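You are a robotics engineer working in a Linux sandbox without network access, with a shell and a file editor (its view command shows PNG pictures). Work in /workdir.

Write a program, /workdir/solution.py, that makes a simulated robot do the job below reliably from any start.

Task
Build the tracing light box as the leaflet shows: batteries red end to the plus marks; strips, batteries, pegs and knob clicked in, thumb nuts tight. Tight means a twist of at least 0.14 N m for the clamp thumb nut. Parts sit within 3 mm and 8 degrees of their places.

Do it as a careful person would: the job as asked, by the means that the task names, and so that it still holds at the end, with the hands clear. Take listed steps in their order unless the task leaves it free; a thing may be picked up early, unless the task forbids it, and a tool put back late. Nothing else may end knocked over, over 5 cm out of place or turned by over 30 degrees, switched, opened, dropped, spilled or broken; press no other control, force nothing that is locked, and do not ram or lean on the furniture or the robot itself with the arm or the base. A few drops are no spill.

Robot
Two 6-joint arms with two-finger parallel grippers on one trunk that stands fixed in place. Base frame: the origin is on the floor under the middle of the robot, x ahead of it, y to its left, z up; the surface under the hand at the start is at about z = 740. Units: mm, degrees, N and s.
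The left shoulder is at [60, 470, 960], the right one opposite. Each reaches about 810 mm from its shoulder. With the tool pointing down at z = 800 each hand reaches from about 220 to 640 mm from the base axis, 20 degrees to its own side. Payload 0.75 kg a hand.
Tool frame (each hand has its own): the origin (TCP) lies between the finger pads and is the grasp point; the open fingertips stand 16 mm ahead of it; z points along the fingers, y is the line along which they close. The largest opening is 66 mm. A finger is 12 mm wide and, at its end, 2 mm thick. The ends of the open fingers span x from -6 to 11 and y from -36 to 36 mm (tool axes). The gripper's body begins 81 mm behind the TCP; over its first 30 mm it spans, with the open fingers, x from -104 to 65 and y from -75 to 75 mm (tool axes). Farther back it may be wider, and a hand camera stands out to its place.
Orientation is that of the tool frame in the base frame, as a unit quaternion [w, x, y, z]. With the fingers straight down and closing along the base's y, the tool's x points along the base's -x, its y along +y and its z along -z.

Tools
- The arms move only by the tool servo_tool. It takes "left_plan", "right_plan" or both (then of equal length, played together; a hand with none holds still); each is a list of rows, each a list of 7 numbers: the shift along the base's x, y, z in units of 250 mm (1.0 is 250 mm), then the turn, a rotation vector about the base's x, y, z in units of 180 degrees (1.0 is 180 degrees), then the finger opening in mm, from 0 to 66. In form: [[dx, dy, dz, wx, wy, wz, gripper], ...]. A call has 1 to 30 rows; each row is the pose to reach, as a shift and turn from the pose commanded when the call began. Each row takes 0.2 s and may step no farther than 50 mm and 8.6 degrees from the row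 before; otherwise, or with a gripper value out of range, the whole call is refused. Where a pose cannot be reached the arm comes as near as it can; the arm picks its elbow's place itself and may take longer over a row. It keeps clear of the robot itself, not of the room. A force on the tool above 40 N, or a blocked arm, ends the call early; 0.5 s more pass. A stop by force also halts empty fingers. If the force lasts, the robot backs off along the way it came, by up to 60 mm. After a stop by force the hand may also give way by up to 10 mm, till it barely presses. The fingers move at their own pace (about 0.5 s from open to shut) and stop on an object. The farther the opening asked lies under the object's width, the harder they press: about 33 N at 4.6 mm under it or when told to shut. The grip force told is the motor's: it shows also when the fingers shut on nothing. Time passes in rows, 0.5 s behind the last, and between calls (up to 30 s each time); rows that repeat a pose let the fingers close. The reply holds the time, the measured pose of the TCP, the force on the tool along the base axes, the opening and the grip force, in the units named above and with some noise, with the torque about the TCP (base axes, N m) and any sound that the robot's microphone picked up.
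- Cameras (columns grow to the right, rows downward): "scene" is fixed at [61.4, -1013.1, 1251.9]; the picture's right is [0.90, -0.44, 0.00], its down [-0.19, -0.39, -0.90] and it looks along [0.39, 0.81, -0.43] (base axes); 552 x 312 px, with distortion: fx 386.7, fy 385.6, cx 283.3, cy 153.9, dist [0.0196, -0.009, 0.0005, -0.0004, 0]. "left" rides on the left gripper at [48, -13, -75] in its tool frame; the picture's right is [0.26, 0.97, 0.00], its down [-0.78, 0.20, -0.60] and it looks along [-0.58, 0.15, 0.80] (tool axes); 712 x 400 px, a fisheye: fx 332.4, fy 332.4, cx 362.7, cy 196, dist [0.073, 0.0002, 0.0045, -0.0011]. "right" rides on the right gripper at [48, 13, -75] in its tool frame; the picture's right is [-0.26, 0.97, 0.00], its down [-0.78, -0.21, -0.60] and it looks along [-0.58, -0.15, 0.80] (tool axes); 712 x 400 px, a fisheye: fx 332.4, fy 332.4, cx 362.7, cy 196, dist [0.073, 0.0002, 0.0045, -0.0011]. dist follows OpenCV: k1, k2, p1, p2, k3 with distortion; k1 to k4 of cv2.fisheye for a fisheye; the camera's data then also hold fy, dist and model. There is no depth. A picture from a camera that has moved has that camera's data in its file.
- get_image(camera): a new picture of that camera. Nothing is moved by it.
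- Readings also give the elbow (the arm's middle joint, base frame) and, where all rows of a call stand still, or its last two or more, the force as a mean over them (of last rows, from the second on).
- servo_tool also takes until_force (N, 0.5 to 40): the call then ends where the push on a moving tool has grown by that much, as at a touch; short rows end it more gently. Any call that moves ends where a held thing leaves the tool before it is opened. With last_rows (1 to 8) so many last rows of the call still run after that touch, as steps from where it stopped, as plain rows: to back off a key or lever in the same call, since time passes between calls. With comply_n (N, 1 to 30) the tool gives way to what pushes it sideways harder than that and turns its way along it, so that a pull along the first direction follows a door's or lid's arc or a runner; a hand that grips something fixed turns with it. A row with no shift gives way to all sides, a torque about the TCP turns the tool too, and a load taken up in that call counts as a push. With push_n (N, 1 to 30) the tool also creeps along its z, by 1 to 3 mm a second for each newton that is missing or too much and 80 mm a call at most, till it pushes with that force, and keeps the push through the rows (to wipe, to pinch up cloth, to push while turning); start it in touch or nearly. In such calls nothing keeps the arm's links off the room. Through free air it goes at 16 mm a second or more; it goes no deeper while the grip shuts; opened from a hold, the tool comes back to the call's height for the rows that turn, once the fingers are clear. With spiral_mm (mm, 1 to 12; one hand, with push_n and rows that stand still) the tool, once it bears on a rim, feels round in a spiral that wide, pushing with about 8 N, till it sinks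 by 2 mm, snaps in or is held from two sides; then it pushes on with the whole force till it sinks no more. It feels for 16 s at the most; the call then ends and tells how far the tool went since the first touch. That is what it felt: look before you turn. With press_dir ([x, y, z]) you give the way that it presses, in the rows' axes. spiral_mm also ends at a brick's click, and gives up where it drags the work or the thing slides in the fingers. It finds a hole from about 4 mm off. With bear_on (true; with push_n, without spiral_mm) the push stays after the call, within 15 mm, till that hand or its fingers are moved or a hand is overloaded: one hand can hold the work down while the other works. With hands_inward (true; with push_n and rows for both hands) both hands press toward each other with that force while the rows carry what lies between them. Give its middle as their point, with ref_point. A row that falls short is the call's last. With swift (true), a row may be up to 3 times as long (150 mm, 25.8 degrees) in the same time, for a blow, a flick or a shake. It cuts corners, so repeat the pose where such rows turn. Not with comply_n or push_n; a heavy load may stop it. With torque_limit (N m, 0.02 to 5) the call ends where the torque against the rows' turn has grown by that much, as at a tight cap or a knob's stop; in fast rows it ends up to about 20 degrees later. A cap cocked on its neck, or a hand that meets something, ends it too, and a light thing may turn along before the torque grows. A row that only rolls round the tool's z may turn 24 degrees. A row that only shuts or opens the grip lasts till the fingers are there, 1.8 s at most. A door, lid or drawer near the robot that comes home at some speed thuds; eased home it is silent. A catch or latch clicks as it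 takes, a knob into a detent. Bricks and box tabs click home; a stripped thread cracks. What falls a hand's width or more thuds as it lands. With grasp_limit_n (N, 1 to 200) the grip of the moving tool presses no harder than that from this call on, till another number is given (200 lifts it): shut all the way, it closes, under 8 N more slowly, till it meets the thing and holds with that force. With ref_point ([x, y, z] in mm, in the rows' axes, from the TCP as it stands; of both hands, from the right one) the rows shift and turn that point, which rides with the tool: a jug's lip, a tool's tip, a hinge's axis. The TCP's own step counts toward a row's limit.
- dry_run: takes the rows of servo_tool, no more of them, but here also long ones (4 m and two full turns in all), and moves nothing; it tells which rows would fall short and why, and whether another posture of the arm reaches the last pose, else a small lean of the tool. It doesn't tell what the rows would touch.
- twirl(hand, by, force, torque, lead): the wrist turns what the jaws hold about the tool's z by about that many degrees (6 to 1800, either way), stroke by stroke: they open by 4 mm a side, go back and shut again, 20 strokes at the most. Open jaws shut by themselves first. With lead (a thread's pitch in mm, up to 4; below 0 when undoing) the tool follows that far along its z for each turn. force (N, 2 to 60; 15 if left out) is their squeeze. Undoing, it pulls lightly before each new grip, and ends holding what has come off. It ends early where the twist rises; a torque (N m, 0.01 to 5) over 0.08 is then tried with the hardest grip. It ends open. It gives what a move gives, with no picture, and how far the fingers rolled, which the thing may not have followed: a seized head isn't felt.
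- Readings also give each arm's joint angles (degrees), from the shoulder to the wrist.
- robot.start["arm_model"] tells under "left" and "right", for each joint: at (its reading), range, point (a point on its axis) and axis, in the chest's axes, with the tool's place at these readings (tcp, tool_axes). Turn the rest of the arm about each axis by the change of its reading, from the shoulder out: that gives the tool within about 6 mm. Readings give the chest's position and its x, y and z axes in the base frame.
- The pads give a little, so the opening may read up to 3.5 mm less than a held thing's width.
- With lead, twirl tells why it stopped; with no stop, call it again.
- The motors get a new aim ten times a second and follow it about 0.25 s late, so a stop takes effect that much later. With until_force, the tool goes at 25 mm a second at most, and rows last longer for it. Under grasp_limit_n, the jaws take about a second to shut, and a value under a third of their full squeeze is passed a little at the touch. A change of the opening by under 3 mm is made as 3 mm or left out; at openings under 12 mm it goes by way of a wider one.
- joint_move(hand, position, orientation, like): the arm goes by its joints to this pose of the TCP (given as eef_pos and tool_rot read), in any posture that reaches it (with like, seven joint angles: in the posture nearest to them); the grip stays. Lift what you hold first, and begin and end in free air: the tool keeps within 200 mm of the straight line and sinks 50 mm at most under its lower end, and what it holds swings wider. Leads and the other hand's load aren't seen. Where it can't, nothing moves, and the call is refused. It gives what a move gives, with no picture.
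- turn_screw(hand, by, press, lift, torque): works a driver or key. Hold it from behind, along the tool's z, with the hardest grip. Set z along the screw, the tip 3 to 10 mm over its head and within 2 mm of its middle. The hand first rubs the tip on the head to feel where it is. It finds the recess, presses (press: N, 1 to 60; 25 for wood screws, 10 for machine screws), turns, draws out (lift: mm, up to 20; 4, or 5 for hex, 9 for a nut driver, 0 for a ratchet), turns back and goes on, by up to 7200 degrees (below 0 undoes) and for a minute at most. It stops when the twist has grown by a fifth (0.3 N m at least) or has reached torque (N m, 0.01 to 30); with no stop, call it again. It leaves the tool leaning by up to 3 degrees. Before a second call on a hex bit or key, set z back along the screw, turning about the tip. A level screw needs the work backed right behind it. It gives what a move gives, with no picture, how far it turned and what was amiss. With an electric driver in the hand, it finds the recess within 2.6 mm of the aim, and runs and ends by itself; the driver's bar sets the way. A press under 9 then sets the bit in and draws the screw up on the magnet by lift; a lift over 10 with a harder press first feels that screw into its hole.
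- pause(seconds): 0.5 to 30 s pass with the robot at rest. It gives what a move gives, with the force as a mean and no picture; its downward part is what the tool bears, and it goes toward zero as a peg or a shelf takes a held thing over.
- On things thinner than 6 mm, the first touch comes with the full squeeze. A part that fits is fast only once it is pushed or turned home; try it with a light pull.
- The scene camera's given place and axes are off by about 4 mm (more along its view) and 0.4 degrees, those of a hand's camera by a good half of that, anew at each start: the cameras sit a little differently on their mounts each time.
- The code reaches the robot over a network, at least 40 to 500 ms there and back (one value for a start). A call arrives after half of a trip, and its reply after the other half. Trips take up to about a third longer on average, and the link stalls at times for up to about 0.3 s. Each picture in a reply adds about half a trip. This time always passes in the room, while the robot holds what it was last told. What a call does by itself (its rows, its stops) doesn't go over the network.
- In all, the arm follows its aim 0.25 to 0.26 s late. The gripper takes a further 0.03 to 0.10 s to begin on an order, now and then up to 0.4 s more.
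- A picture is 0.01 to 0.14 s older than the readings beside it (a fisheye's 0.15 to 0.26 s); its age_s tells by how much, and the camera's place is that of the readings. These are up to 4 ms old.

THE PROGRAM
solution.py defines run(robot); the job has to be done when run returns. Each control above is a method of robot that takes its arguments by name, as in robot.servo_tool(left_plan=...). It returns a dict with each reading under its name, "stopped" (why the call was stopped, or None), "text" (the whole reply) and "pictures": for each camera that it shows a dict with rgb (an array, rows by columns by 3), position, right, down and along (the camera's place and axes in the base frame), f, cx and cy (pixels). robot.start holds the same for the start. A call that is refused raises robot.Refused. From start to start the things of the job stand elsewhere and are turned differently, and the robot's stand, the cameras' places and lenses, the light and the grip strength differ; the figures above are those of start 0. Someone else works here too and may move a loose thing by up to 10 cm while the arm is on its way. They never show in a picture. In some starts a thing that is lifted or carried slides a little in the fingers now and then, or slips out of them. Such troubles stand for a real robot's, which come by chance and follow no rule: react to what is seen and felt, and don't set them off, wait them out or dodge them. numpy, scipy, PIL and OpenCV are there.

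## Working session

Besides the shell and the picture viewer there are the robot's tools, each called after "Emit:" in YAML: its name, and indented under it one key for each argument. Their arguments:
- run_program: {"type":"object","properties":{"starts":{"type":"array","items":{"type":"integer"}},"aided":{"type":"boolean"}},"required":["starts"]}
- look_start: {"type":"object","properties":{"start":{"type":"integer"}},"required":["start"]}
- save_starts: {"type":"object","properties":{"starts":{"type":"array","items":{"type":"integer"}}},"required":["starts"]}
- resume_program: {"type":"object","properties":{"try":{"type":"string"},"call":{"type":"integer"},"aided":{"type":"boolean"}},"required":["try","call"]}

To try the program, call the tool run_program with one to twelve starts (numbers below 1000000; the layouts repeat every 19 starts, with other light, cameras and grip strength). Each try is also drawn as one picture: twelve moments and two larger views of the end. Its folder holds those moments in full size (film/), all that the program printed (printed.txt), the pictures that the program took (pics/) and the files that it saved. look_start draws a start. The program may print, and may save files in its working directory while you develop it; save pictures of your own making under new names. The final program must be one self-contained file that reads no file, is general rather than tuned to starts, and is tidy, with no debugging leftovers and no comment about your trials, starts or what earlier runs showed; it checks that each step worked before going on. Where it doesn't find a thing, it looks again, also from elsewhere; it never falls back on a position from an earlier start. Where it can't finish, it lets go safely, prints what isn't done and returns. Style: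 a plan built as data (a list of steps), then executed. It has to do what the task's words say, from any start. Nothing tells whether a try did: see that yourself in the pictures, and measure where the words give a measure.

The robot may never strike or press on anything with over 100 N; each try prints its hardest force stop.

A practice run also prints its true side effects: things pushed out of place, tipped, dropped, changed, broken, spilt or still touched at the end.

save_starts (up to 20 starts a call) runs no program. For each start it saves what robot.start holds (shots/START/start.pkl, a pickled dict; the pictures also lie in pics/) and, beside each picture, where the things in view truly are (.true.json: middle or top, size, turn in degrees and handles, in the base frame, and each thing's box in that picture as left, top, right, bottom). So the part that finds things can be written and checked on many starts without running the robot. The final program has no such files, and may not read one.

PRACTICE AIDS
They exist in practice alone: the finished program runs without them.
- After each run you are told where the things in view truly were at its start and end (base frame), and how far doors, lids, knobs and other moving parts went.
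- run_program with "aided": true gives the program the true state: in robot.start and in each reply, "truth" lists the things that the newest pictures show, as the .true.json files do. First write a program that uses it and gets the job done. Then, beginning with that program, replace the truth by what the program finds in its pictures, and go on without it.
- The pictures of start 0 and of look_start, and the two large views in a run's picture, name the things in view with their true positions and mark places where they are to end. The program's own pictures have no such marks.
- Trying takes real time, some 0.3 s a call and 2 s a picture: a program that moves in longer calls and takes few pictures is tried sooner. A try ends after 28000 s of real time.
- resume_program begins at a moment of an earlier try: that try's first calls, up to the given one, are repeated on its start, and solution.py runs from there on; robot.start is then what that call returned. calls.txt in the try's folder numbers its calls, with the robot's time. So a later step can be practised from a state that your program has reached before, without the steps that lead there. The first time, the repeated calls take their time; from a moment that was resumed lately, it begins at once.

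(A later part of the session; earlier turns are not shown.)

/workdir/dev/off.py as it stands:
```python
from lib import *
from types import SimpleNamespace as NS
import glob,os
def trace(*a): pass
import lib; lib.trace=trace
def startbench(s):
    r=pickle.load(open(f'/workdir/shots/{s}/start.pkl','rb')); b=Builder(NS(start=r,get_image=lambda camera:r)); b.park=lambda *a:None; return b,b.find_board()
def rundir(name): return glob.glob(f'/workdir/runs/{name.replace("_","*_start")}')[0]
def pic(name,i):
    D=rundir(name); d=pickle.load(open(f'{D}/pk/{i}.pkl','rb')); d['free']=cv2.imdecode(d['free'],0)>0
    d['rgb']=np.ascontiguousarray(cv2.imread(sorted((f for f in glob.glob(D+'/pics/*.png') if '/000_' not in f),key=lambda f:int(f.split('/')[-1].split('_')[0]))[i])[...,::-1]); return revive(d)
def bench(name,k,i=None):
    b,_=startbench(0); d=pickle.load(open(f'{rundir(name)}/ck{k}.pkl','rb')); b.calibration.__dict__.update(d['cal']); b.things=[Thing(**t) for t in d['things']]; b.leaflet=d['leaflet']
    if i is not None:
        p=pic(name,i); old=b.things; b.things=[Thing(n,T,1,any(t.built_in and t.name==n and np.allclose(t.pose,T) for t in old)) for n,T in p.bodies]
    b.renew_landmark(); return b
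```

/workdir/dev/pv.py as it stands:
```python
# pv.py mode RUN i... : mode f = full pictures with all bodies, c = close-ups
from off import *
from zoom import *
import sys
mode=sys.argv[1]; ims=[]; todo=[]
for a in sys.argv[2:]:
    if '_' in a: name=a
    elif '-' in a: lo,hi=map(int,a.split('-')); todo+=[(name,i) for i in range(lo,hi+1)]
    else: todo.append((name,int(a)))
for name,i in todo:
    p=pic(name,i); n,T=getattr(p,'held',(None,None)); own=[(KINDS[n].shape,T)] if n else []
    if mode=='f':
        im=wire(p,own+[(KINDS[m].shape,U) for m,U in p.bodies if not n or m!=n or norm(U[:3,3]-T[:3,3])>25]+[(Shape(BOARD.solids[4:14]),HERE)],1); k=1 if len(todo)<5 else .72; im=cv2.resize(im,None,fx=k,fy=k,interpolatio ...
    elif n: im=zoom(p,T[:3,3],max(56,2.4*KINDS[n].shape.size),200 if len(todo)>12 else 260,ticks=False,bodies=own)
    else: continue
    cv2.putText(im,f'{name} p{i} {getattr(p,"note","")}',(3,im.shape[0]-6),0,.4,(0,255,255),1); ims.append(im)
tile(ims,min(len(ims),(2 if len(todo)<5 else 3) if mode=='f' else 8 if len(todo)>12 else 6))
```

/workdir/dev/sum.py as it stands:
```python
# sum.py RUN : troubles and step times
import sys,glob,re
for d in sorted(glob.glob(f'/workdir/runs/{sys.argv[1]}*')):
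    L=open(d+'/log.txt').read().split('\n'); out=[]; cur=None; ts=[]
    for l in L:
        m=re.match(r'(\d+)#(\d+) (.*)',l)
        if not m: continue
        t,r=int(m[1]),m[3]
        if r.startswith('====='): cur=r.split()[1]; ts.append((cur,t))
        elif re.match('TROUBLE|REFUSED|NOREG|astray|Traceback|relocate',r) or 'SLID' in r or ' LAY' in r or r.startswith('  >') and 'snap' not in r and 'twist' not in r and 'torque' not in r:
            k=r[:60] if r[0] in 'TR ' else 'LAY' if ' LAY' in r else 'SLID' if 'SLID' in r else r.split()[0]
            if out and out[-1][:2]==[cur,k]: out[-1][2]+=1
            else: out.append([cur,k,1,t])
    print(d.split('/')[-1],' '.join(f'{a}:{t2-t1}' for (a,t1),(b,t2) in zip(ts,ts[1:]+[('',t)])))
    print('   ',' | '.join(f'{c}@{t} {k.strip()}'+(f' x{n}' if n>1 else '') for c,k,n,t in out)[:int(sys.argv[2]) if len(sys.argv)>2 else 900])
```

Emit:
run_program:
  starts: [93,107,109,63,65,66,68,70,76,77]

```text
start 93: the program ran to its end; ended at 2135 s after 896 calls; force stops 0; side effects: none; picture: runs/037_start93/film.png
truly, at the start (base frame, mm): diffuser panel middle [518.0, 366.0, 765.0], turned -9.0 degrees; peg bar middle [385.0, 315.0, 761.0], turned -90.0 degrees; scale bar middle [325.0, 315.0, 761.0], turned -90.0 degrees; battery middle [456.0, -371.0, 747.0], turned 7.0 degrees; battery middle [404.0, -380.0, 747.0], turned -172.0 degrees; battery middle [563.0, -207.0, 756.0], turned 91.0 degrees; battery middle [380.0, -260.0, 756.0], turned -72.0 degrees; led strip middle [536.0, -379.0, 746.0], turned -162.0 degrees; led strip middle [435.0, -140.0, 755.0], turned 32.0 degrees; led strip middle [302.0, -56.0, 755.0], turned 17.0 degrees; led strip middle [550.0, -120.0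, 755.0], turned 98.0 degrees; led strip middle [530.0, -295.0, 755.0], turned -90.0 degrees; clamp thumb nut middle [377.0, 170.0, 755.0], turned -90.0 degrees; clamp thumb nut middle [590.0, 222.0, 755.0], turned 122.0 degrees; clamp thumb nut middle [624.0, 83.0, 750.0], turned -99.0 degrees; clamp thumb nut middle [377.0, 5.0, 755.0], turned -90.0 degrees
truly, at the end (base frame, mm): diffuser panel middle [467.0, 95.0, 787.0], turned 89.0 degrees; peg bar middle [537.0, 94.0, 786.0], turned -91.0 degrees; scale bar middle [399.0, 96.0, 786.0], turned -91.0 degrees; battery middle [470.0, -40.0, 771.0], turned -91.0 degrees; battery middle [500.0, -40.0, 770.0], turned -91.0 degrees; battery middle [440.0, -39.0, 770.0], turned -91.0 degrees; battery middle [530.0, -41.0, 770.0], turned -91.0 degrees; clamp thumb nut middle [397.0, 18.0, 796.0], turned 12.0 degrees; clamp thumb nut middle [535.0, 16.0, 796.0], turned -104.0 degrees; clamp thumb nut middle [399.0, 174.0, 796.0], turned 42.0 degrees; clamp thumb nut middle [537.0, 172.0, 796.0], turned 40.0 degrees; flat peg middle [537.0, 134.0, 792.0], turned 89.0 degrees; round peg middle [536.0, 94.0, 793.0], turned -41.0 degrees; flat peg middle [255.0, 88.0, 753.0], turned 165.0 degrees; dimmer knob middle [306.0, -184.0, 757.0], turned 145.0 degrees; light box case middle [467.0, 53.0, 773.0], turned -91.0 degrees
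FAILED 20 click in flat peg 2 the flat peg cannot be taken

start 107: the program ran to its end; ended at 2403 s after 959 calls; force stops 0; side effects: none; picture: runs/037_start107/film.png
truly, at the start (base frame, mm): diffuser panel middle [540.0, 388.0, 762.0], turned 174.0 degrees; peg bar middle [385.0, 315.0, 761.0], turned -90.0 degrees; scale bar middle [325.0, 315.0, 761.0], turned -90.0 degrees; battery middle [319.0, -355.0, 747.0], turned -144.0 degrees; battery middle [385.0, -89.0, 756.0], turned 78.0 degrees; battery middle [382.0, -237.0, 756.0], turned -92.0 degrees; battery middle [451.0, -285.0, 756.0], turned 94.0 degrees; led strip middle [564.0, -136.0, 755.0], turned -96.0 degrees; led strip middle [415.0, -355.0, 752.0], turned -2.0 degrees; led strip middle [486.0, -341.0, 753.0], turned -9.0 degrees; led strip middle [304.0, -216.0, 755.0], turned 173.0 degrees; led strip middle [570.0, -331.0, 754.0], turned 10.0 degrees; clamp thumb nut middle [568.0, 250.0, 755.0], turned -145.0 degrees; clamp thumb nut middle [386.0, 161.0, 755.0], turned 8.0 degrees; clamp thumb nut middle [377.0, 60.0, 755.0], turned -90.0 degrees; clamp thumb nut middle [377.0, 5.0, 755.0], turned -90.0 degrees
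truly, at the end (base frame, mm): diffuser panel middle [508.0, 91.0, 787.0], turned 90.0 degrees; peg bar middle [576.0, 91.0, 786.0], turned -91.0 degrees; scale bar middle [439.0, 92.0, 786.0], turned -91.0 degrees; battery middle [481.0, -44.0, 770.0], turned -91.0 degrees; battery middle [541.0, -45.0, 770.0], turned -91.0 degrees; battery middle [511.0, -44.0, 770.0], turned -90.0 degrees; battery middle [571.0, -45.0, 770.0], turned -90.0 degrees; clamp thumb nut middle [438.0, 14.0, 796.0], turned -70.0 degrees; clamp thumb nut middle [440.0, 169.0, 796.0], turned 131.0 degrees; clamp thumb nut middle [578.0, 168.0, 796.0], turned 41.0 degrees; clamp thumb nut middle [576.0, 12.0, 796.0], turned -18.0 degrees; flat peg middle [577.0, 131.0, 793.0], turned 89.0 degrees; round peg middle [576.0, 91.0, 793.0], turned -161.0 degrees; flat peg middle [576.0, 51.0, 792.0], turned 89.0 degrees; dimmer knob middle [448.0, -44.0, 773.0], turned -79.0 degrees
done

start 109: the program ran to its end; ended at 1991 s after 823 calls; force stops 0; side effects: none; picture: runs/037_start109/film.png
truly, at the start (base frame, mm): diffuser panel middle [565.0, 265.0, 765.0], turned -90.0 degrees; peg bar middle [435.0, 265.0, 761.0], turned -90.0 degrees; scale bar middle [375.0, 265.0, 761.0], turned -90.0 degrees; battery middle [497.0, -465.0, 747.0], turned -124.0 degrees; battery middle [420.0, -292.0, 756.0], turned 180.0 degrees; battery middle [355.0, -141.0, 756.0], turned -166.0 degrees; battery middle [707.0, -388.0, 747.0], turned -95.0 degrees; led strip middle [739.0, -244.0, 746.0], turned 7.0 degrees; led strip middle [552.0, -185.0, 755.0], turned 134.0 degrees; led strip middle [591.0, -424.0, 746.0], turned 108.0 degrees; led strip middle [597.0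, -262.0, 755.0], turned -107.0 degrees; led strip middle [430.0, -211.0, 755.0], turned 158.0 degrees; clamp thumb nut middle [451.0, 148.0, 755.0], turned -93.0 degrees; clamp thumb nut middle [446.0, 52.0, 755.0], turned -173.0 degrees; clamp thumb nut middle [437.0, 12.0, 755.0], turned -116.0 degrees; clamp thumb nut middle [427.0, -45.0, 755.0], turned -90.0 degrees
truly, at the end (base frame, mm): diffuser panel middle [548.0, 31.0, 787.0], turned -93.0 degrees; peg bar middle [617.0, 27.0, 786.0], turned -93.0 degrees; scale bar middle [479.0, 33.0, 786.0], turned -93.0 degrees; battery middle [545.0, -105.0, 770.0], turned -93.0 degrees; battery middle [575.0, -106.0, 770.0], turned -93.0 degrees; battery middle [605.0, -108.0, 770.0], turned -94.0 degrees; battery middle [515.0, -103.0, 770.0], turned -93.0 degrees; clamp thumb nut middle [483.0, 111.0, 796.0], turned -40.0 degrees; clamp thumb nut middle [621.0, 104.0, 796.0], turned -103.0 degrees; clamp thumb nut middle [613.0, -51.0, 796.0], turned -44.0 degrees; clamp thumb nut middle [475.0, -44.0, 796.0], turned -25.0 degrees; flat peg middle [615.0, -13.0, 792.0], turned 88.0 degrees; round peg middle [617.0, 27.0, 794.0], turned -16.0 degrees; flat peg middle [619.0, 67.0, 793.0], turned 86.0 degrees; dimmer knob middle [482.0, -102.0, 773.0], turned -10.0 degrees
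done

start 63: the program ran to its end; ended at 2535 s after 945 calls; force stops 0; side effects: none; picture: runs/037_start63/film.png
truly, at the start (base frame, mm): diffuser panel middle [535.0, 393.0, 762.0], turned -20.0 degrees; peg bar middle [385.0, 315.0, 761.0], turned -90.0 degrees; scale bar middle [325.0, 315.0, 761.0], turned -90.0 degrees; battery middle [348.0, -49.0, 756.0], turned -110.0 degrees; battery middle [483.0, -196.0, 756.0], turned 110.0 degrees; battery middle [423.0, -383.0, 747.0], turned 146.0 degrees; led strip middle [555.0, -147.0, 755.0], turned -157.0 degrees; led strip middle [341.0, -332.0, 753.0], turned -130.0 degrees; led strip middle [447.0, -334.0, 746.0], turned 96.0 degrees; led strip middle [530.0, -255.0, 755.0], turned -90.0 degrees; led strip middle [439.0, -168.0, 755.0], turned 174.0 degrees; clamp thumb nut middle [595.0, 225.0, 755.0], turned -122.0 degrees; clamp thumb nut middle [294.0, 196.0, 755.0], turned 148.0 degrees; clamp thumb nut middle [535.0, 225.0, 755.0], turned -150.0 degrees; clamp thumb nut middle [384.0, 50.0, 755.0], turned 82.0 degrees; flat peg middle [342.0, 135.0, 753.0], turned 22.0 degrees
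truly, at the end (base frame, mm): diffuser panel middle [498.0, 92.0, 787.0], turned -91.0 degrees; peg bar middle [567.0, 91.0, 786.0], turned -91.0 degrees; scale bar middle [429.0, 93.0, 786.0], turned -91.0 degrees; battery middle [500.0, -44.0, 770.0], turned -92.0 degrees; battery middle [560.0, -45.0, 770.0], turned -91.0 degrees; battery middle [470.0, -43.0, 770.0], turned -92.0 degrees; battery middle [530.0, -45.0, 770.0], turned -90.0 degrees; clamp thumb nut middle [566.0, 12.0, 796.0], turned -15.0 degrees; clamp thumb nut middle [431.0, 170.0, 796.0], turned -111.0 degrees; clamp thumb nut middle [428.0, 14.0, 796.0], turned -86.0 degrees; clamp thumb nut middle [569.0, 168.0, 796.0], turned -140.0 degrees; flat peg middle [568.0, 131.0, 793.0], turned 89.0 degrees; round peg middle [567.0, 91.0, 792.0], turned 8.0 degrees; flat peg middle [566.0, 51.0, 793.0], turned 88.0 degrees; dimmer knob middle [437.0, -43.0, 773.0], turned 49.0 degrees; yellow t-shirt middle [719.0, -483.0, 774.0], its own corners (two of the hem, then the upper outer ends) [[788.0, -483.0, 742.0], [731.0, -483.0, 741.0], [690.0, -389.0, 741.0], [778.0, -565.0, 745.0]], the middle of its top edge [628.0, -478.0, 741.0], 21% lying open
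done

start 65: the program ran to its end; ended at 2519 s after 1045 calls; force stops 1, the hardest at 40 N; side effects: none; picture: runs/037_start65/film.png
truly, at the start (base frame, mm): diffuser panel middle [565.0, 265.0, 765.0], turned -90.0 degrees; peg bar middle [435.0, 265.0, 761.0], turned -90.0 degrees; scale bar middle [375.0, 265.0, 761.0], turned -90.0 degrees; battery middle [411.0, -227.0, 756.0], turned -91.0 degrees; battery middle [364.0, -332.0, 756.0], turned 151.0 degrees; battery middle [377.0, -96.0, 756.0], turned 79.0 degrees; battery middle [642.0, -421.0, 747.0], turned -125.0 degrees; led strip middle [679.0, -219.0, 746.0], turned 5.0 degrees; led strip middle [583.0, -270.0, 755.0], turned 11.0 degrees; led strip middle [506.0, -316.0, 755.0], turned -13.0 degrees; led strip middle [573.0, -441.0, 746.0], turned -21.0 degrees; led strip middle [650.0, -327.0, 755.0], turned 33.0 degrees; clamp thumb nut middle [447.0, 113.0, 755.0], turned 147.0 degrees; clamp thumb nut middle [397.0, 101.0, 755.0], turned 136.0 degrees; clamp thumb nut middle [404.0, 32.0, 755.0], turned -95.0 degrees; clamp thumb nut middle [340.0, -15.0, 755.0], turned 107.0 degrees
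truly, at the end (base frame, mm): diffuser panel middle [570.0, 49.0, 787.0], turned -89.0 degrees; peg bar middle [638.0, 51.0, 786.0], turned -90.0 degrees; scale bar middle [501.0, 48.0, 786.0], turned -89.0 degrees; battery middle [605.0, -85.0, 770.0], turned -89.0 degrees; battery middle [545.0, -86.0, 770.0], turned -90.0 degrees; battery middle [635.0, -85.0, 770.0], turned -90.0 degrees; battery middle [575.0, -86.0, 770.0], turned -90.0 degrees; clamp thumb nut middle [637.0, 128.0, 796.0], turned -130.0 degrees; clamp thumb nut middle [501.0, -29.0, 796.0], turned -170.0 degrees; clamp thumb nut middle [639.0, -28.0, 796.0], turned -40.0 degrees; clamp thumb nut middle [499.0, 127.0, 796.0], turned -123.0 degrees; flat peg middle [638.0, 91.0, 793.0], turned 91.0 degrees; round peg middle [638.0, 51.0, 793.0], turned 130.0 degrees; flat peg middle [638.0, 11.0, 792.0], turned 90.0 degrees; dimmer knob middle [512.0, -86.0, 773.0], turned 139.0 degrees
done

start 66: the program ran to its end; ended at 2489 s after 967 calls; force stops 0; side effects: none; picture: runs/037_start66/film.png
truly, at the start (base frame, mm): diffuser panel middle [527.0, 386.0, 765.0], turned -93.0 degrees; peg bar middle [385.0, 365.0, 761.0], turned -90.0 degrees; scale bar middle [325.0, 365.0, 761.0], turned -90.0 degrees; battery middle [401.0, -336.0, 747.0], turned -71.0 degrees; battery middle [377.0, -88.0, 756.0], turned 45.0 degrees; battery middle [386.0, -235.0, 756.0], turned -172.0 degrees; battery middle [449.0, -331.0, 747.0], turned -115.0 degrees; led strip middle [530.0, -85.0, 755.0], turned -90.0 degrees; led strip middle [530.0, -125.0, 755.0], turned -90.0 degrees; led strip middle [530.0, -165.0, 755.0], turned -90.0 degrees; led strip middle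 [629.0, -228.0, 746.0], turned -100.0 degrees; led strip middle [552.0, -286.0, 753.0], turned 20.0 degrees; clamp thumb nut middle [378.0, 229.0, 755.0], turned -130.0 degrees; clamp thumb nut middle [359.0, 176.0, 755.0], turned -67.0 degrees; clamp thumb nut middle [358.0, 111.0, 755.0], turned -172.0 degrees; clamp thumb nut middle [291.0, -83.0, 755.0], turned 72.0 degrees
truly, at the end (base frame, mm): diffuser panel middle [507.0, 144.0, 787.0], turned -90.0 degrees; peg bar middle [576.0, 144.0, 786.0], turned -90.0 degrees; scale bar middle [438.0, 144.0, 786.0], turned 90.0 degrees; battery middle [571.0, 9.0, 770.0], turned -90.0 degrees; battery middle [481.0, 9.0, 770.0], turned -90.0 degrees; battery middle [511.0, 9.0, 770.0], turned -89.0 degrees; battery middle [541.0, 9.0, 771.0], turned -90.0 degrees; clamp thumb nut middle [576.0, 222.0, 796.0], turned -25.0 degrees; clamp thumb nut middle [438.0, 66.0, 796.0], turned 25.0 degrees; clamp thumb nut middle [576.0, 66.0, 796.0], turned -16.0 degrees; clamp thumb nut middle [438.0, 222.0, 796.0], turned 55.0 degrees; flat peg middle [576.0, 184.0, 792.0], turned 90.0 degrees; round peg middle [576.0, 144.0, 793.0], turned 27.0 degrees; flat peg middle [576.0, 104.0, 792.0], turned 90.0 degrees; dimmer knob middle [448.0, 9.0, 773.0], turned 32.0 degrees; light box project board middle [448.0, 103.0, 749.0], turned -90.0 degrees
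done

start 68: the program ran to its end; ended at 2063 s after 806 calls; force stops 0; side effects: none; picture: runs/037_start68/film.png
truly, at the start (base frame, mm): diffuser panel middle [586.0, 401.0, 762.0], turned 49.0 degrees; peg bar middle [435.0, 315.0, 761.0], turned -90.0 degrees; scale bar middle [375.0, 315.0, 761.0], turned -90.0 degrees; battery middle [382.0, -49.0, 756.0], turned -145.0 degrees; battery middle [382.0, -366.0, 747.0], turned -58.0 degrees; battery middle [600.0, -106.0, 756.0], turned -5.0 degrees; battery middle [484.0, -361.0, 747.0], turned -1.0 degrees; led strip middle [580.0, -135.0, 755.0], turned -90.0 degrees; led strip middle [580.0, -175.0, 755.0], turned -90.0 degrees; led strip middle [433.0, -57.0, 755.0], turned -170.0 degrees; led strip middle [580.0, -255.0, 755.0], turned -90.0 degrees; led strip middle [430.0, -180.0, 755.0], turned 176.0 degrees; clamp thumb nut middle [410.0, 182.0, 755.0], turned 91.0 degrees; clamp thumb nut middle [427.0, 115.0, 755.0], turned -90.0 degrees; clamp thumb nut middle [339.0, 78.0, 755.0], turned 120.0 degrees; clamp thumb nut middle [385.0, 3.0, 755.0], turned -180.0 degrees
truly, at the end (base frame, mm): diffuser panel middle [557.0, 95.0, 787.0], turned 90.0 degrees; peg bar middle [626.0, 96.0, 786.0], turned -90.0 degrees; scale bar middle [488.0, 95.0, 786.0], turned -90.0 degrees; battery middle [622.0, -39.0, 770.0], turned -89.0 degrees; battery middle [562.0, -40.0, 770.0], turned -90.0 degrees; battery middle [532.0, -40.0, 770.0], turned -89.0 degrees; battery middle [592.0, -39.0, 770.0], turned -89.0 degrees; clamp thumb nut middle [489.0, 17.0, 796.0], turned 157.0 degrees; clamp thumb nut middle [627.0, 18.0, 796.0], turned -61.0 degrees; clamp thumb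 nut middle [487.0, 173.0, 796.0], turned -173.0 degrees; clamp thumb nut middle [625.0, 174.0, 796.0], turned -54.0 degrees; flat peg middle [626.0, 136.0, 793.0], turned 90.0 degrees; round peg middle [626.0, 96.0, 793.0], turned -49.0 degrees; flat peg middle [626.0, 56.0, 793.0], turned 91.0 degrees; dimmer knob middle [499.0, -40.0, 773.0], turned 153.0 degrees
done

start 70: the program ran to its end; ended at 1968 s after 842 calls; force stops 0; side effects: none; picture: runs/037_start70/film.png
truly, at the start (base frame, mm): diffuser panel middle [536.0, 259.0, 765.0], turned 86.0 degrees; peg bar middle [385.0, 265.0, 761.0], turned -90.0 degrees; scale bar middle [325.0, 265.0, 761.0], turned -90.0 degrees; battery middle [391.0, -424.0, 747.0], turned -94.0 degrees; battery middle [384.0, -253.0, 756.0], turned -1.0 degrees; battery middle [339.0, -427.0, 747.0], turned -115.0 degrees; battery middle [497.0, -433.0, 747.0], turned 153.0 degrees; led strip middle [514.0, -249.0, 755.0], turned 176.0 degrees; led strip middle [333.0, -133.0, 755.0], turned -86.0 degrees; led strip middle [509.0, -323.0, 755.0], turned -85.0 degrees; led strip middle [438.0, -206.0, 755.0], turned 174.0 degrees; led strip middle [678.0, -404.0, 746.0], turned -81.0 degrees; clamp thumb nut middle [399.0, 54.0, 755.0], turned 98.0 degrees; clamp thumb nut middle [297.0, 138.0, 755.0], turned -155.0 degrees; clamp thumb nut middle [377.0, 10.0, 755.0], turned -90.0 degrees; clamp thumb nut middle [299.0, -9.0, 755.0], turned -8.0 degrees
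truly, at the end (base frame, mm): diffuser panel middle [501.0, 48.0, 787.0], turned 90.0 degrees; peg bar middle [570.0, 48.0, 786.0], turned -90.0 degrees; scale bar middle [433.0, 49.0, 786.0], turned -91.0 degrees; battery middle [535.0, -88.0, 770.0], turned -91.0 degrees; battery middle [475.0, -87.0, 770.0], turned -91.0 degrees; battery middle [505.0, -87.0, 770.0], turned -91.0 degrees; battery middle [565.0, -88.0, 770.0], turned -91.0 degrees; clamp thumb nut middle [571.0, 125.0, 796.0], turned 158.0 degrees; clamp thumb nut middle [570.0, -31.0, 796.0], turned -21.0 degrees; clamp thumb nut middle [432.0, -30.0, 796.0], turned 122.0 degrees; flat peg middle [569.0, 8.0, 793.0], turned 90.0 degrees; round peg middle [570.0, 48.0, 793.0], turned -157.0 degrees; flat peg middle [570.0, 88.0, 793.0], turned 89.0 degrees; dimmer knob middle [442.0, -87.0, 773.0], turned -152.0 degrees
done

start 76: the program ran to its end; ended at 2228 s after 894 calls; force stops 0; side effects: none; picture: runs/037_start76/film.png
truly, at the start (base frame, mm): diffuser panel middle [536.0, 243.0, 762.0], turned -112.0 degrees; peg bar middle [385.0, 165.0, 761.0], turned -90.0 degrees; scale bar middle [325.0, 165.0, 761.0], turned -90.0 degrees; battery middle [654.0, -323.0, 747.0], turned -88.0 degrees; battery middle [606.0, -543.0, 747.0], turned -150.0 degrees; battery middle [448.0, -410.0, 756.0], turned 8.0 degrees; battery middle [369.0, -367.0, 756.0], turned 150.0 degrees; led strip middle [530.0, -285.0, 755.0], turned -90.0 degrees; led strip middle [337.0, -272.0, 755.0], turned -70.0 degrees; led strip middle [511.0, -399.0, 755.0], turned 155.0 degrees; led strip middle [598.0, -438.0, 755.0], turned -135.0 degrees; led strip middle [376.0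, -533.0, 746.0], turned 178.0 degrees; clamp thumb nut middle [286.0, 34.0, 755.0], turned 92.0 degrees; clamp thumb nut middle [545.0, 77.0, 755.0], turned -93.0 degrees; clamp thumb nut middle [399.0, 16.0, 755.0], turned -85.0 degrees; clamp thumb nut middle [398.0, -118.0, 755.0], turned 130.0 degrees
truly, at the end (base frame, mm): diffuser panel middle [512.0, -66.0, 787.0], turned -91.0 degrees; peg bar middle [581.0, -68.0, 786.0], turned -91.0 degrees; scale bar middle [443.0, -66.0, 786.0], turned -91.0 degrees; battery middle [483.0, -201.0, 770.0], turned -91.0 degrees; battery middle [543.0, -202.0, 770.0], turned -91.0 degrees; battery middle [513.0, -202.0, 770.0], turned -91.0 degrees; battery middle [573.0, -203.0, 770.0], turned -91.0 degrees; clamp thumb nut middle [444.0, 13.0, 796.0], turned 144.0 degrees; clamp thumb nut middle [582.0, 10.0, 796.0], turned 32.0 degrees; clamp thumb nut middle [441.0, -143.0, 796.0], turned 37.0 degrees; clamp thumb nut middle [579.0, -146.0, 796.0], turned -115.0 degrees; flat peg middle [580.0, -108.0, 792.0], turned 89.0 degrees; round peg middle [581.0, -68.0, 793.0], turned -78.0 degrees; flat peg middle [582.0, -28.0, 793.0], turned 89.0 degrees; dimmer knob middle [450.0, -200.0, 773.0], turned 26.0 degrees; light box project board middle [452.0, -106.0, 749.0], turned -91.0 degrees
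done

start 77: the program ran to its end; ended at 2085 s after 878 calls; force stops 0; side effects: none; picture: runs/037_start77/film.png
truly, at the start (base frame, mm): diffuser panel middle [515.0, 215.0, 765.0], turned -90.0 degrees; peg bar middle [385.0, 215.0, 761.0], turned -90.0 degrees; scale bar middle [325.0, 215.0, 761.0], turned -90.0 degrees; battery middle [437.0, -309.0, 756.0], turned 114.0 degrees; battery middle [358.0, -199.0, 756.0], turned 163.0 degrees; battery middle [320.0, -290.0, 756.0], turned -24.0 degrees; battery middle [440.0, -479.0, 747.0], turned -133.0 degrees; led strip middle [485.0, -207.0, 755.0], turned -90.0 degrees; led strip middle [550.0, -297.0, 755.0], turned -136.0 degrees; led strip middle [555.0, -413.0, 755.0], turned 154.0 degrees; led strip middle [630.0, -367.0, 746.0], turned 93.0 degrees; clamp thumb nut middle [346.0, 96.0, 755.0], turned -172.0 degrees; clamp thumb nut middle [290.0, 143.0, 755.0], turned -5.0 degrees; clamp thumb nut middle [355.0, -44.0, 755.0], turned -76.0 degrees; clamp thumb nut middle [300.0, -82.0, 755.0], turned 23.0 degrees; flat peg middle [290.0, 64.0, 753.0], turned -75.0 degrees
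truly, at the end (base frame, mm): diffuser panel middle [505.0, -15.0, 787.0], turned -91.0 degrees; peg bar middle [574.0, -17.0, 786.0], turned -92.0 degrees; scale bar middle [435.0, -14.0, 786.0], turned -92.0 degrees; battery middle [505.0, -151.0, 770.0], turned -91.0 degrees; battery middle [535.0, -151.0, 770.0], turned -92.0 degrees; battery middle [475.0, -150.0, 770.0], turned -93.0 degrees; battery middle [565.0, -152.0, 770.0], turned -92.0 degrees; clamp thumb nut middle [576.0, 61.0, 796.0], turned -107.0 degrees; clamp thumb nut middle [438.0, 64.0, 796.0], turned 45.0 degrees; clamp thumb nut middle [572.0, -95.0, 796.0], turned 19.0 degrees; clamp thumb nut middle [434.0, -92.0, 796.0], turned 122.0 degrees; flat peg middle [573.0, -57.0, 793.0], turned 88.0 degrees; round peg middle [574.0, -17.0, 793.0], turned -162.0 degrees; flat peg middle [575.0, 23.0, 793.0], turned 89.0 degrees; dimmer knob middle [442.0, -149.0, 773.0], turned 145.0 degrees
done
```

```bash
cd /workdir && python dev/sum.py 037 420; ./lg 037_93 20 20 | cut -c1-180 | grep -v "feel\|push" | head -40
```

```text
037_start107 0:49 1:102 2:63 3:47 4:57 5:50 6:80 7:96 8:90 9:82 10:80 11:39 12:41 13:34 14:218 15:194 16:198 17:216 18:90 19:354 20:122 21:52 22:44 23:0
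    2@161 relocate | 3@219 relocate | 6@368 LAY | 7@448 LAY | 7@505 SLID | 8@544 LAY | 9@634 LAY | 9@691 SLID | 10@716 LAY | 14@1094 > stopped in row 9 (left hand): the held thing left the to | 17@1550 astray | 17@1554 TROUBLE the nut's thread has caught | 17@1708 > stopped in row 17 (left hand): the held thing left the t | 18@1799 SLID | 18@1799 astray | 19@1826 LAY x2 | 19@2077 TROUBLE the flat peg does not click in | 
037_start109 0:45 1:65 2:44 3:40 4:42 5:49 6:103 7:86 8:46 9:76 10:95 11:40 12:36 13:71 14:212 15:202 16:200 17:194 18:78 19:70 20:100 21:44 22:47 23:0
    5@242 NOREG | 6@285 LAY | 6@338 SLID | 7@388 LAY | 9@520 LAY | 9@575 SLID | 10@608 NOREG x2 | 10@628 LAY | 11@701 NOREG | 13@784 > stopped in row 8 (left hand): the held thing left the to | 13@784 TROUBLE the peg bar slipped out of the fingers | 13@796 relocate x2 | 18@1704 SLID | 20@1794 LAY
037_start63 0:51 1:105 2:47 3:53 4:51 5:68 6:83 7:91 8:93 9:118 10:96 11:43 12:44 13:39 14:422 15:220 16:214 17:199 18:148 19:128 20:100 21:70 22:47 23:0
    4@266 NOREG | 5@317 relocate | 6@375 LAY | 7@458 LAY | 8@549 LAY | 9@642 LAY | 10@760 LAY | 14@1012 astray x5 | 14@1133 TROUBLE the nut does not go into its place | 15@1434 astray | 16@1814 > stopped in row 8 (left hand): the held thing left the to | 18@2037 LAY x2 | 18@2071 SLID | 19@2185 LAY x2 | 20@2313 LAY | 21@2427 NOREG
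037_start65 0:44 1:112 2:55 3:73 4:46 5:49 6:71 7:86 8:124 9:87 10:250 11:42 12:36 13:46 14:298 15:191 16:186 17:200 18:79 19:120 20:211 21:51 22:57 23:0
    2@162 relocate | 3@222 relocate | 3@233 > stopped in row 6 (right hand): the held thing left the t | 3@234 TROUBLE the battery slipped out of the fingers | 3@244 relocate | 6@379 LAY | 7@450 LAY | 8@536 LAY | 9@660 LAY | 10@747 LAY | 10@775 NOREG | 10@817 LAY x2 | 10@887 SLID | 10@904 LAY | 11@1009 NOREG | 17@1796 LAY | 19@2075 LAY | 20@2195 LAY | 20@2250 SLID | 20@2271 astray | 20@2274 TROUBLE the flat peg has slid 
037_start66 0:50 1:171 2:60 3:59 4:42 5:56 6:83 7:86 8:96 9:288 10:85 11:37 12:45 13:35 14:230 15:193 16:195 17:247 18:103 19:63 20:166 21:47 22:47 23:0
    1@172 NOREG x3 | 3@287 relocate | 6@438 LAY | 7@521 LAY | 8@607 LAY | 9@703 LAY | 9@733 NOREG | 9@805 LAY | 9@844 SLID | 9@872 LAY | 10@991 LAY | 11@1083 NOREG | 17@1993 > stopped in row 8 (left hand): the held thing left the to | 17@2002 TROUBLE the nut has come off its stud | 18@2058 LAY x2 | 20@2224 LAY | 20@2310 SLID x2 | 20@2328 astray
037_start68 0:47 1:69 2:48 3:48 4:61 5:65 6:55 7:85 8:94 9:89 10:88 11:43 12:41 13:36 14:235 15:199 16:195 17:196 18:61 19:101 20:91 21:55 22:56 23:0
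    2@127 relocate | 6@366 SLID | 7@393 LAY | 8@478 LAY | 8@543 SLID | 9@572 LAY | 10@661 LAY | 10@729 SLID | 11@755 NOREG | 11@755 relocate | 11@759 NOREG | 20@1856 LAY | 21@1957 NOREG
037_start70 0:43 1:143 2:40 3:40 4:39 5:45 6:85 7:83 8:53 9:82 10:43 11:36 12:34 13:46 14:198 15:185 16:191 17:191 18:95 19:122 20:91 21:44 22:33 23:0
    1@144 NOREG x2 | 6@350 LAY | 6@393 relocate | 7@435 LAY | 8@528 NOREG | 9@571 LAY | 11@706 NOREG | 18@1577 LAY | 19@1672 LAY | 20@1794 LAY | 20@1869 SLID
037_start76 0:45 1:92 2:47 3:41 4:54 5:52 6:49 7:51 8:52 9:65 10:59 11:40 12:41 13:32 14:216 15:313 16:197 17:200 18:188 19:128 20:98 21:126 22:36 23:0
    6@348 SLID | 8@449 SLID | 9@490 relocate | 11@616 NOREG | 14@735 > stopped in row 6 (right hand): the held thing left the t | 14@736 TROUBLE the nut slipped out of the fingers | 15@984 astray x3 | 18@1646 LAY x2 | 18@1670 SLID | 18@1712 TROUBLE the round peg has slid too far in the fingers | 18@1737 LAY | 18@1755 SLID | 19@1834 LAY | 19@1890 SLID | 19@1923 astray | 20@1962 LAY | 21@2060 LAY x2
037_start77 0:42 1:144 2:49 3:44 4:51 5:50 6:42 7:56 8:46 9:111 10:198 11:35 12:35 13:56 14:195 15:216 16:195 17:189 18:68 19:90 20:96 21:40 22:31 23:0
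    1@140 NOREG x3 | 7@429 NOREG | 9@524 LAY | 10@635 LAY | 10@664 NOREG | 10@693 SLID | 10@711 LAY | 10@739 SLID | 10@757 LAY | 11@842 NOREG | 16@1536 > stopped in row 8 (right hand): the held thing left the t | 19@1822 LAY | 20@1912 LAY
037_start93 0:43 1:87 2:42 3:45 4:57 5:64 6:64 7:79 8:87 9:94 10:81 11:43 12:34 13:58 14:214 15:182 16:184 17:246 18:129 19:121 20:180
    5@277 relocate | 6@364 SLID | 7@402 LAY | 8@481 LAY | 9@568 LAY | 9@647 SLID | 10@662 LAY | 10@671 NOREG | 10@722 SLID | 17@1458 LAY x2 | 17@1516 SLID | 18@1704 LAY | 19@1833 LAY x2 | 20@1980 TROUBLE the flat peg cannot be taken x3 | 20@1990 NOREG x2 | 20@2032 TROUBLE the flat peg cannot be taken x3 | 20@2045 NOREG x2 | 20@2134 TROUBLE the flat peg cannot be taken
1954#805 ===== 20 click in flat peg 2
1954#805 move flat peg [-205.8 -25.1 3.4] t90 w0.96 None
1962#808 refit flat peg [-205.4 -25.9 3.5] t91 w1.18 p164 m0.67
1969#811 drag 0 [-1. -0.1 0.9] F4 0.0
1972#812 drag 5 [-1. -2.3 1. ] F1 0.0
1980#818 refit flat peg [-211.3 -6.6 3.3] t91 w1.27 p165 m0.67
1980#818 move flat peg [-211.3 -6.6 3.3] t91 w1.27 None
1980#818 TROUBLE the flat peg cannot be taken
1980#818 move flat peg [-211.3 -6.6 3.3] t91 w1.27 None
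1980#818 TROUBLE the flat peg cannot be taken
1980#818 move flat peg [-211.3 -6.6 3.3] t91 w1.27 None
1980#818 TROUBLE the flat peg cannot be taken
1990#821 NOREG p166 0.00 n0
2027#842 NOREG p176 0.00 n0
2032#846 stock missing [] weak []
2032#846 move flat peg [-211.3 -5.9 3.8] t90 w1.10 None
2032#846 TROUBLE the flat peg cannot be taken
2032#846 move flat peg [-211.3 -5.9 3.8] t90 w1.10 None
2032#846 TROUBLE the flat peg cannot be taken
2032#846 move flat peg [-211.3 -5.9 3.8] t90 w1.10 None
2032#846 TROUBLE the flat peg cannot be taken
2045#849 NOREG p179 0.00 n0
2048#851 NOREG p180 0.73 n46
2088#874 stock missing [{'flat peg': 1}] weak []
2134#896 stock missing [] weak []
2134#896 move flat peg [-211.5 -6.2 4. ] t90 w1.09 None
2134#896 TROUBLE the flat peg cannot be taken
```

```bash
cd /workdir && ./py dev/pv.py f 037_93 164 165; grep -n "force\|blocked" runs/037_start65/log.txt | cut -c1-200; ./lg 037_65 20 20 | cut -c1-170 | head -50
```

```text
159:652#321   > heard: snap stopped in row 7 (left hand): the force on the tool passed its limit at 40 N (the readings are from after the stop); the commanded pose is now the measured on
2195#900 ===== 20 click in flat peg 2
2195#900 move flat peg [-208.7 19.4 3.8] t90 w1.13 left c21.4 tilt15/3 w18 j44/25 tip[-1. 0. 0.3] LAY[-200. 215.] t90 lean18 on11
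2200#902 refit flat peg [-208.7 19.9 3.1] t89 w1.31 p191 m0.66
2208#905 miss [-0. 1.1 -1. ]
2217#909 held 0.07 [-0.2 -0.1 -0. 0. -1.2 -0.1] p192 m0.75 o 19.8
2229#916 refit flat peg [-199.3 216.5 3.5] t90 w1.21 p193 m0.77
2229#916 move flat peg [-199.3 216.5 3.5] t90 w1.21 left c10.8 tilt45/45 w18 j31/31 tip[-1.4 0. 1.4]
2234#918 refit flat peg [-199.5 216.9 3.4] t90 w1.20 p194 m0.77
2238#920 miss [0.6 -1.3 -0.4]
2250#925 held 0.72 [0.6 0.5 4.8 0. -4.8 0.2] SLID p195 m0.73 o 16.8
2254#927 feel 0 [0.4 -1.8 6. ] F-2 16.8
2260#928 feel 3 [1.2 0.1 5.3] F2 16.8
2266#929 feel 4 [-0.2 0.9 5.5] F2 16.8
2271#930 feel 5 [0.2 0.3 5.1] F4 16.8
2271#931 tipped 15
2271#931 held 0.53 [1.4 -0.2 -1.8 0. 29.2 -0.2] p196 m0.65 o 16.8
2271#931 astray [1.4 7.7 29. ]
2274#933 held 0.60 [0.3 -0.1 -1.1 -0. -0.5 0.1] p197 m0.74 o 16.8
2274#933 TROUBLE the flat peg has slid too far in the fingers
2278#936 held 0.65 [0.1 -0. -0.2 -0. -0.6 0.1] p198 m0.74 o 16.8
2306#947 refit flat peg [-201.8 -191.9 3.5] t90 w1.24 p199 m0.69
2306#947 move flat peg [-201.8 -191.9 3.5] t90 w1.24 right c12.2 tilt0/0 w18 j31/31 tip[1. 0. 0.] LAY[-128. -89.] t90 lean0 on10
2310#949 refit flat peg [-201.9 -191.7 3.5] t90 w1.38 p200 m0.69
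2315#951 miss [-0.3 -0.9 -0.4]
2324#955 held 0.61 [0.2 -0.2 0.8 0. -2.5 0.3] p201 m0.67 o 17.0
2334#961 refit flat peg [-127.8 -88.6 3.4] t91 w1.35 p202 m0.62
2334#961 move flat peg [-127.8 -88.6 3.4] t91 w1.35 left c10.8 tilt41/50 w18 j31/31 tip[-1.5 0. 1.3]
2347#964 refit flat peg [-127.6 -88.5 3.6] t89 w1.41 p203 m0.66
2353#967 miss [-0.5 1.3 -0.9]
2367#972 held 0.70 [-0.3 -0.1 -0.3 0. -0.2 -0.1] p204 m0.59 o 17.0
2371#974 feel 0 [0.9 -1.7 6.4] F-2 17.0
2377#975 feel 3 [-0.5 0. 5.2] F1 17.0
2382#976 feel 4 [0.3 -0.1 4.8] F2 17.0
2388#977 feel 5 [-0.1 0. 4.3] F4 17.0
2388#978 held 0.71 [0.3 -0. -0.7 -0. -3.2 0.1] p205 m0.57 o 17.0
2392#979 push 8 [-0.7 0.2 4.7] F8 17.0
2396#980 push 13 [-0.5 0.3 3.3] F11 17.0
2399#981 > heard: snap
2399#981 push 19 [-1.4 0.7 -0.6] F18 17.0
2406#987 inspect [1.9 -0.5 4.5] w1.03 f0.67 p206 m0.51
```

View /workdir/v/a.png

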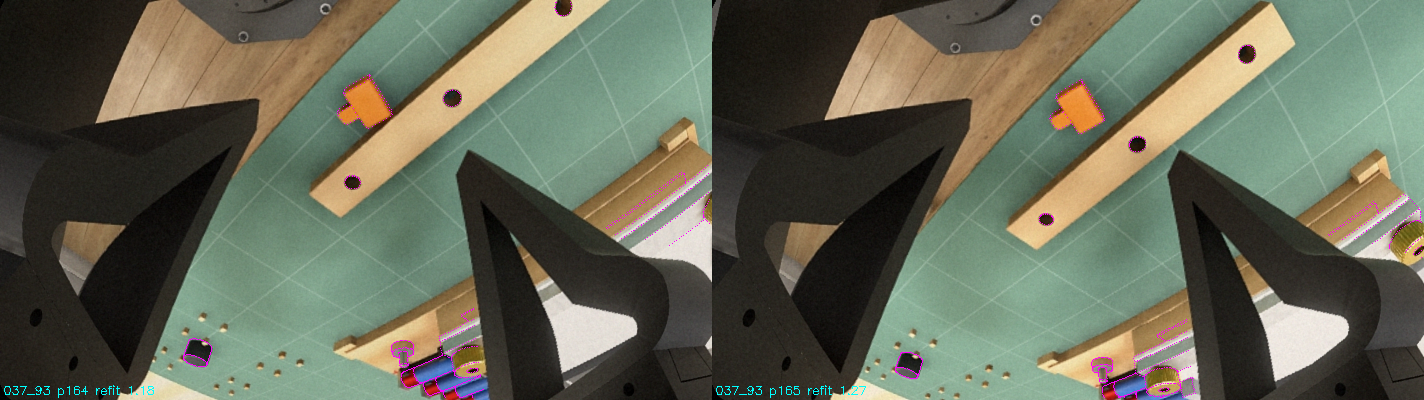

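```bash
cd /workdir && sed -n 150,162p runs/037_start65/log.txt | cut -c1-150; cat /tmp/t19.py | head -40; cat /tmp/t4.py | head -40; cat /tmp/t26.py
```

```text
611#302 push 8 [ 1.   0.4 -0. ] F6 11.0
614#303 push 13 [ 1.1  0.3 -0.1] F12 11.0
618#304 push 19 [ 1.   0.4 -0.4] F18 11.0
625#310 inspect [1.3 5.1 2.2] w1.33 f0.50 p65 m0.67
628#312 inspect [0.8 2.9 1.7] w1.44 f0.56 p66 m0.65
640#317 push 9 [-1.1  1.2 -0.1] F8 0.0
644#318 push 15 [-0.2  1.9 -0.8] F16 0.0
647#319 push 21 [-0.1  2.3 -0.9] F22 0.0
650#320 push 27 [-0.3  2.4 -1.1] F27 0.0
652#321   > heard: snap stopped in row 7 (left hand): the force on the tool passed its limit at 40 N (the readings are from after the stop); the comma
660#328 inspect [0.4 1.2 0.8] w1.35 f0.49 p68 m0.65
660#328 ===== 9 click in LED strip 4
660#328 move strip [ 106.9 -490.6   -2.8] t5 w1.39 right c3.0 tilt5/0 w12 j25/25 tip[ 0.   0.  -2.5] LAY[-120.  -49.] t0 lean0 on1
exec(open('/tmp/t4.py').read().split('if __name__')[0])
chain('029_58',10); chain('029_59',9); chain('029_59',9,None,1)
from off import *
import resource
np.set_printoptions(precision=1,suppress=True,linewidth=200)
def show(t,m): return None if m is None else f'{m.arm.side} c{m.cost:.1f} tilt{tilt_of(m.start@m.grip):.0f}/{tilt_of(m.end@m.grip):.0f} w{m.width} j{m.jaws[0]:.0f}/{m.jaws[1]:.0f} tip{apply(m.grip,TIP)}'+('' if m.lying is None else f' LAY{m.lying[:2,3]} t{angle(m.lying[:3,2],Z):.0f} lean{askew(t.kind,m.end):.0f} on{m.onward:.1f}')
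def chain(run,step,i=None,which=0):
    b=bench(run,step,i); st=PLAN[step]
    t=[t for t in b.things if t.name==st.part and not t.built_in][which]
    print(run,step,t.name,t.pose[:3,3],'t%.0f'%angle(t.pose[:3,2],Z))
    for n in range(5):
        t0=time.time(); m=next_move(b.arms.values(),t,st.place,b.surroundings(t),n<2); print('   ',show(t,m),'%.1fs'%(time.time()-t0),resource.getrusage(0).ru_maxrss//1000)
        if m is None or m.lying is None: break
        t.pose=m.lying; t.laid.append(m.lying)
if __name__=='__main__':
    chain('023_45',10); chain('023_45',10,183); chain('023_27',10); chain('023_25',18); chain('023_20',19); chain('023_20',20); chain('023_45',6)
exec(open('/tmp/t4.py').read().split('if __name__')[0])
b=bench('030_71',10); t=[t for t in b.things if t.name=='strip' and not t.built_in][0]
for dx in (0,20,35,50,-50,-100):
    T=t.pose; t.pose=shifted(T,dx*X); t0=time.time(); d=b.plan_drag(t); t.pose=T
    print(dx,d and (d[0].side,tilt_of(d[1]),d[1][:3,:3].T,d[2],d[0].leeway(d[1]),d[0].leeway(shifted(d[1],d[2]))),time.time()-t0)
```

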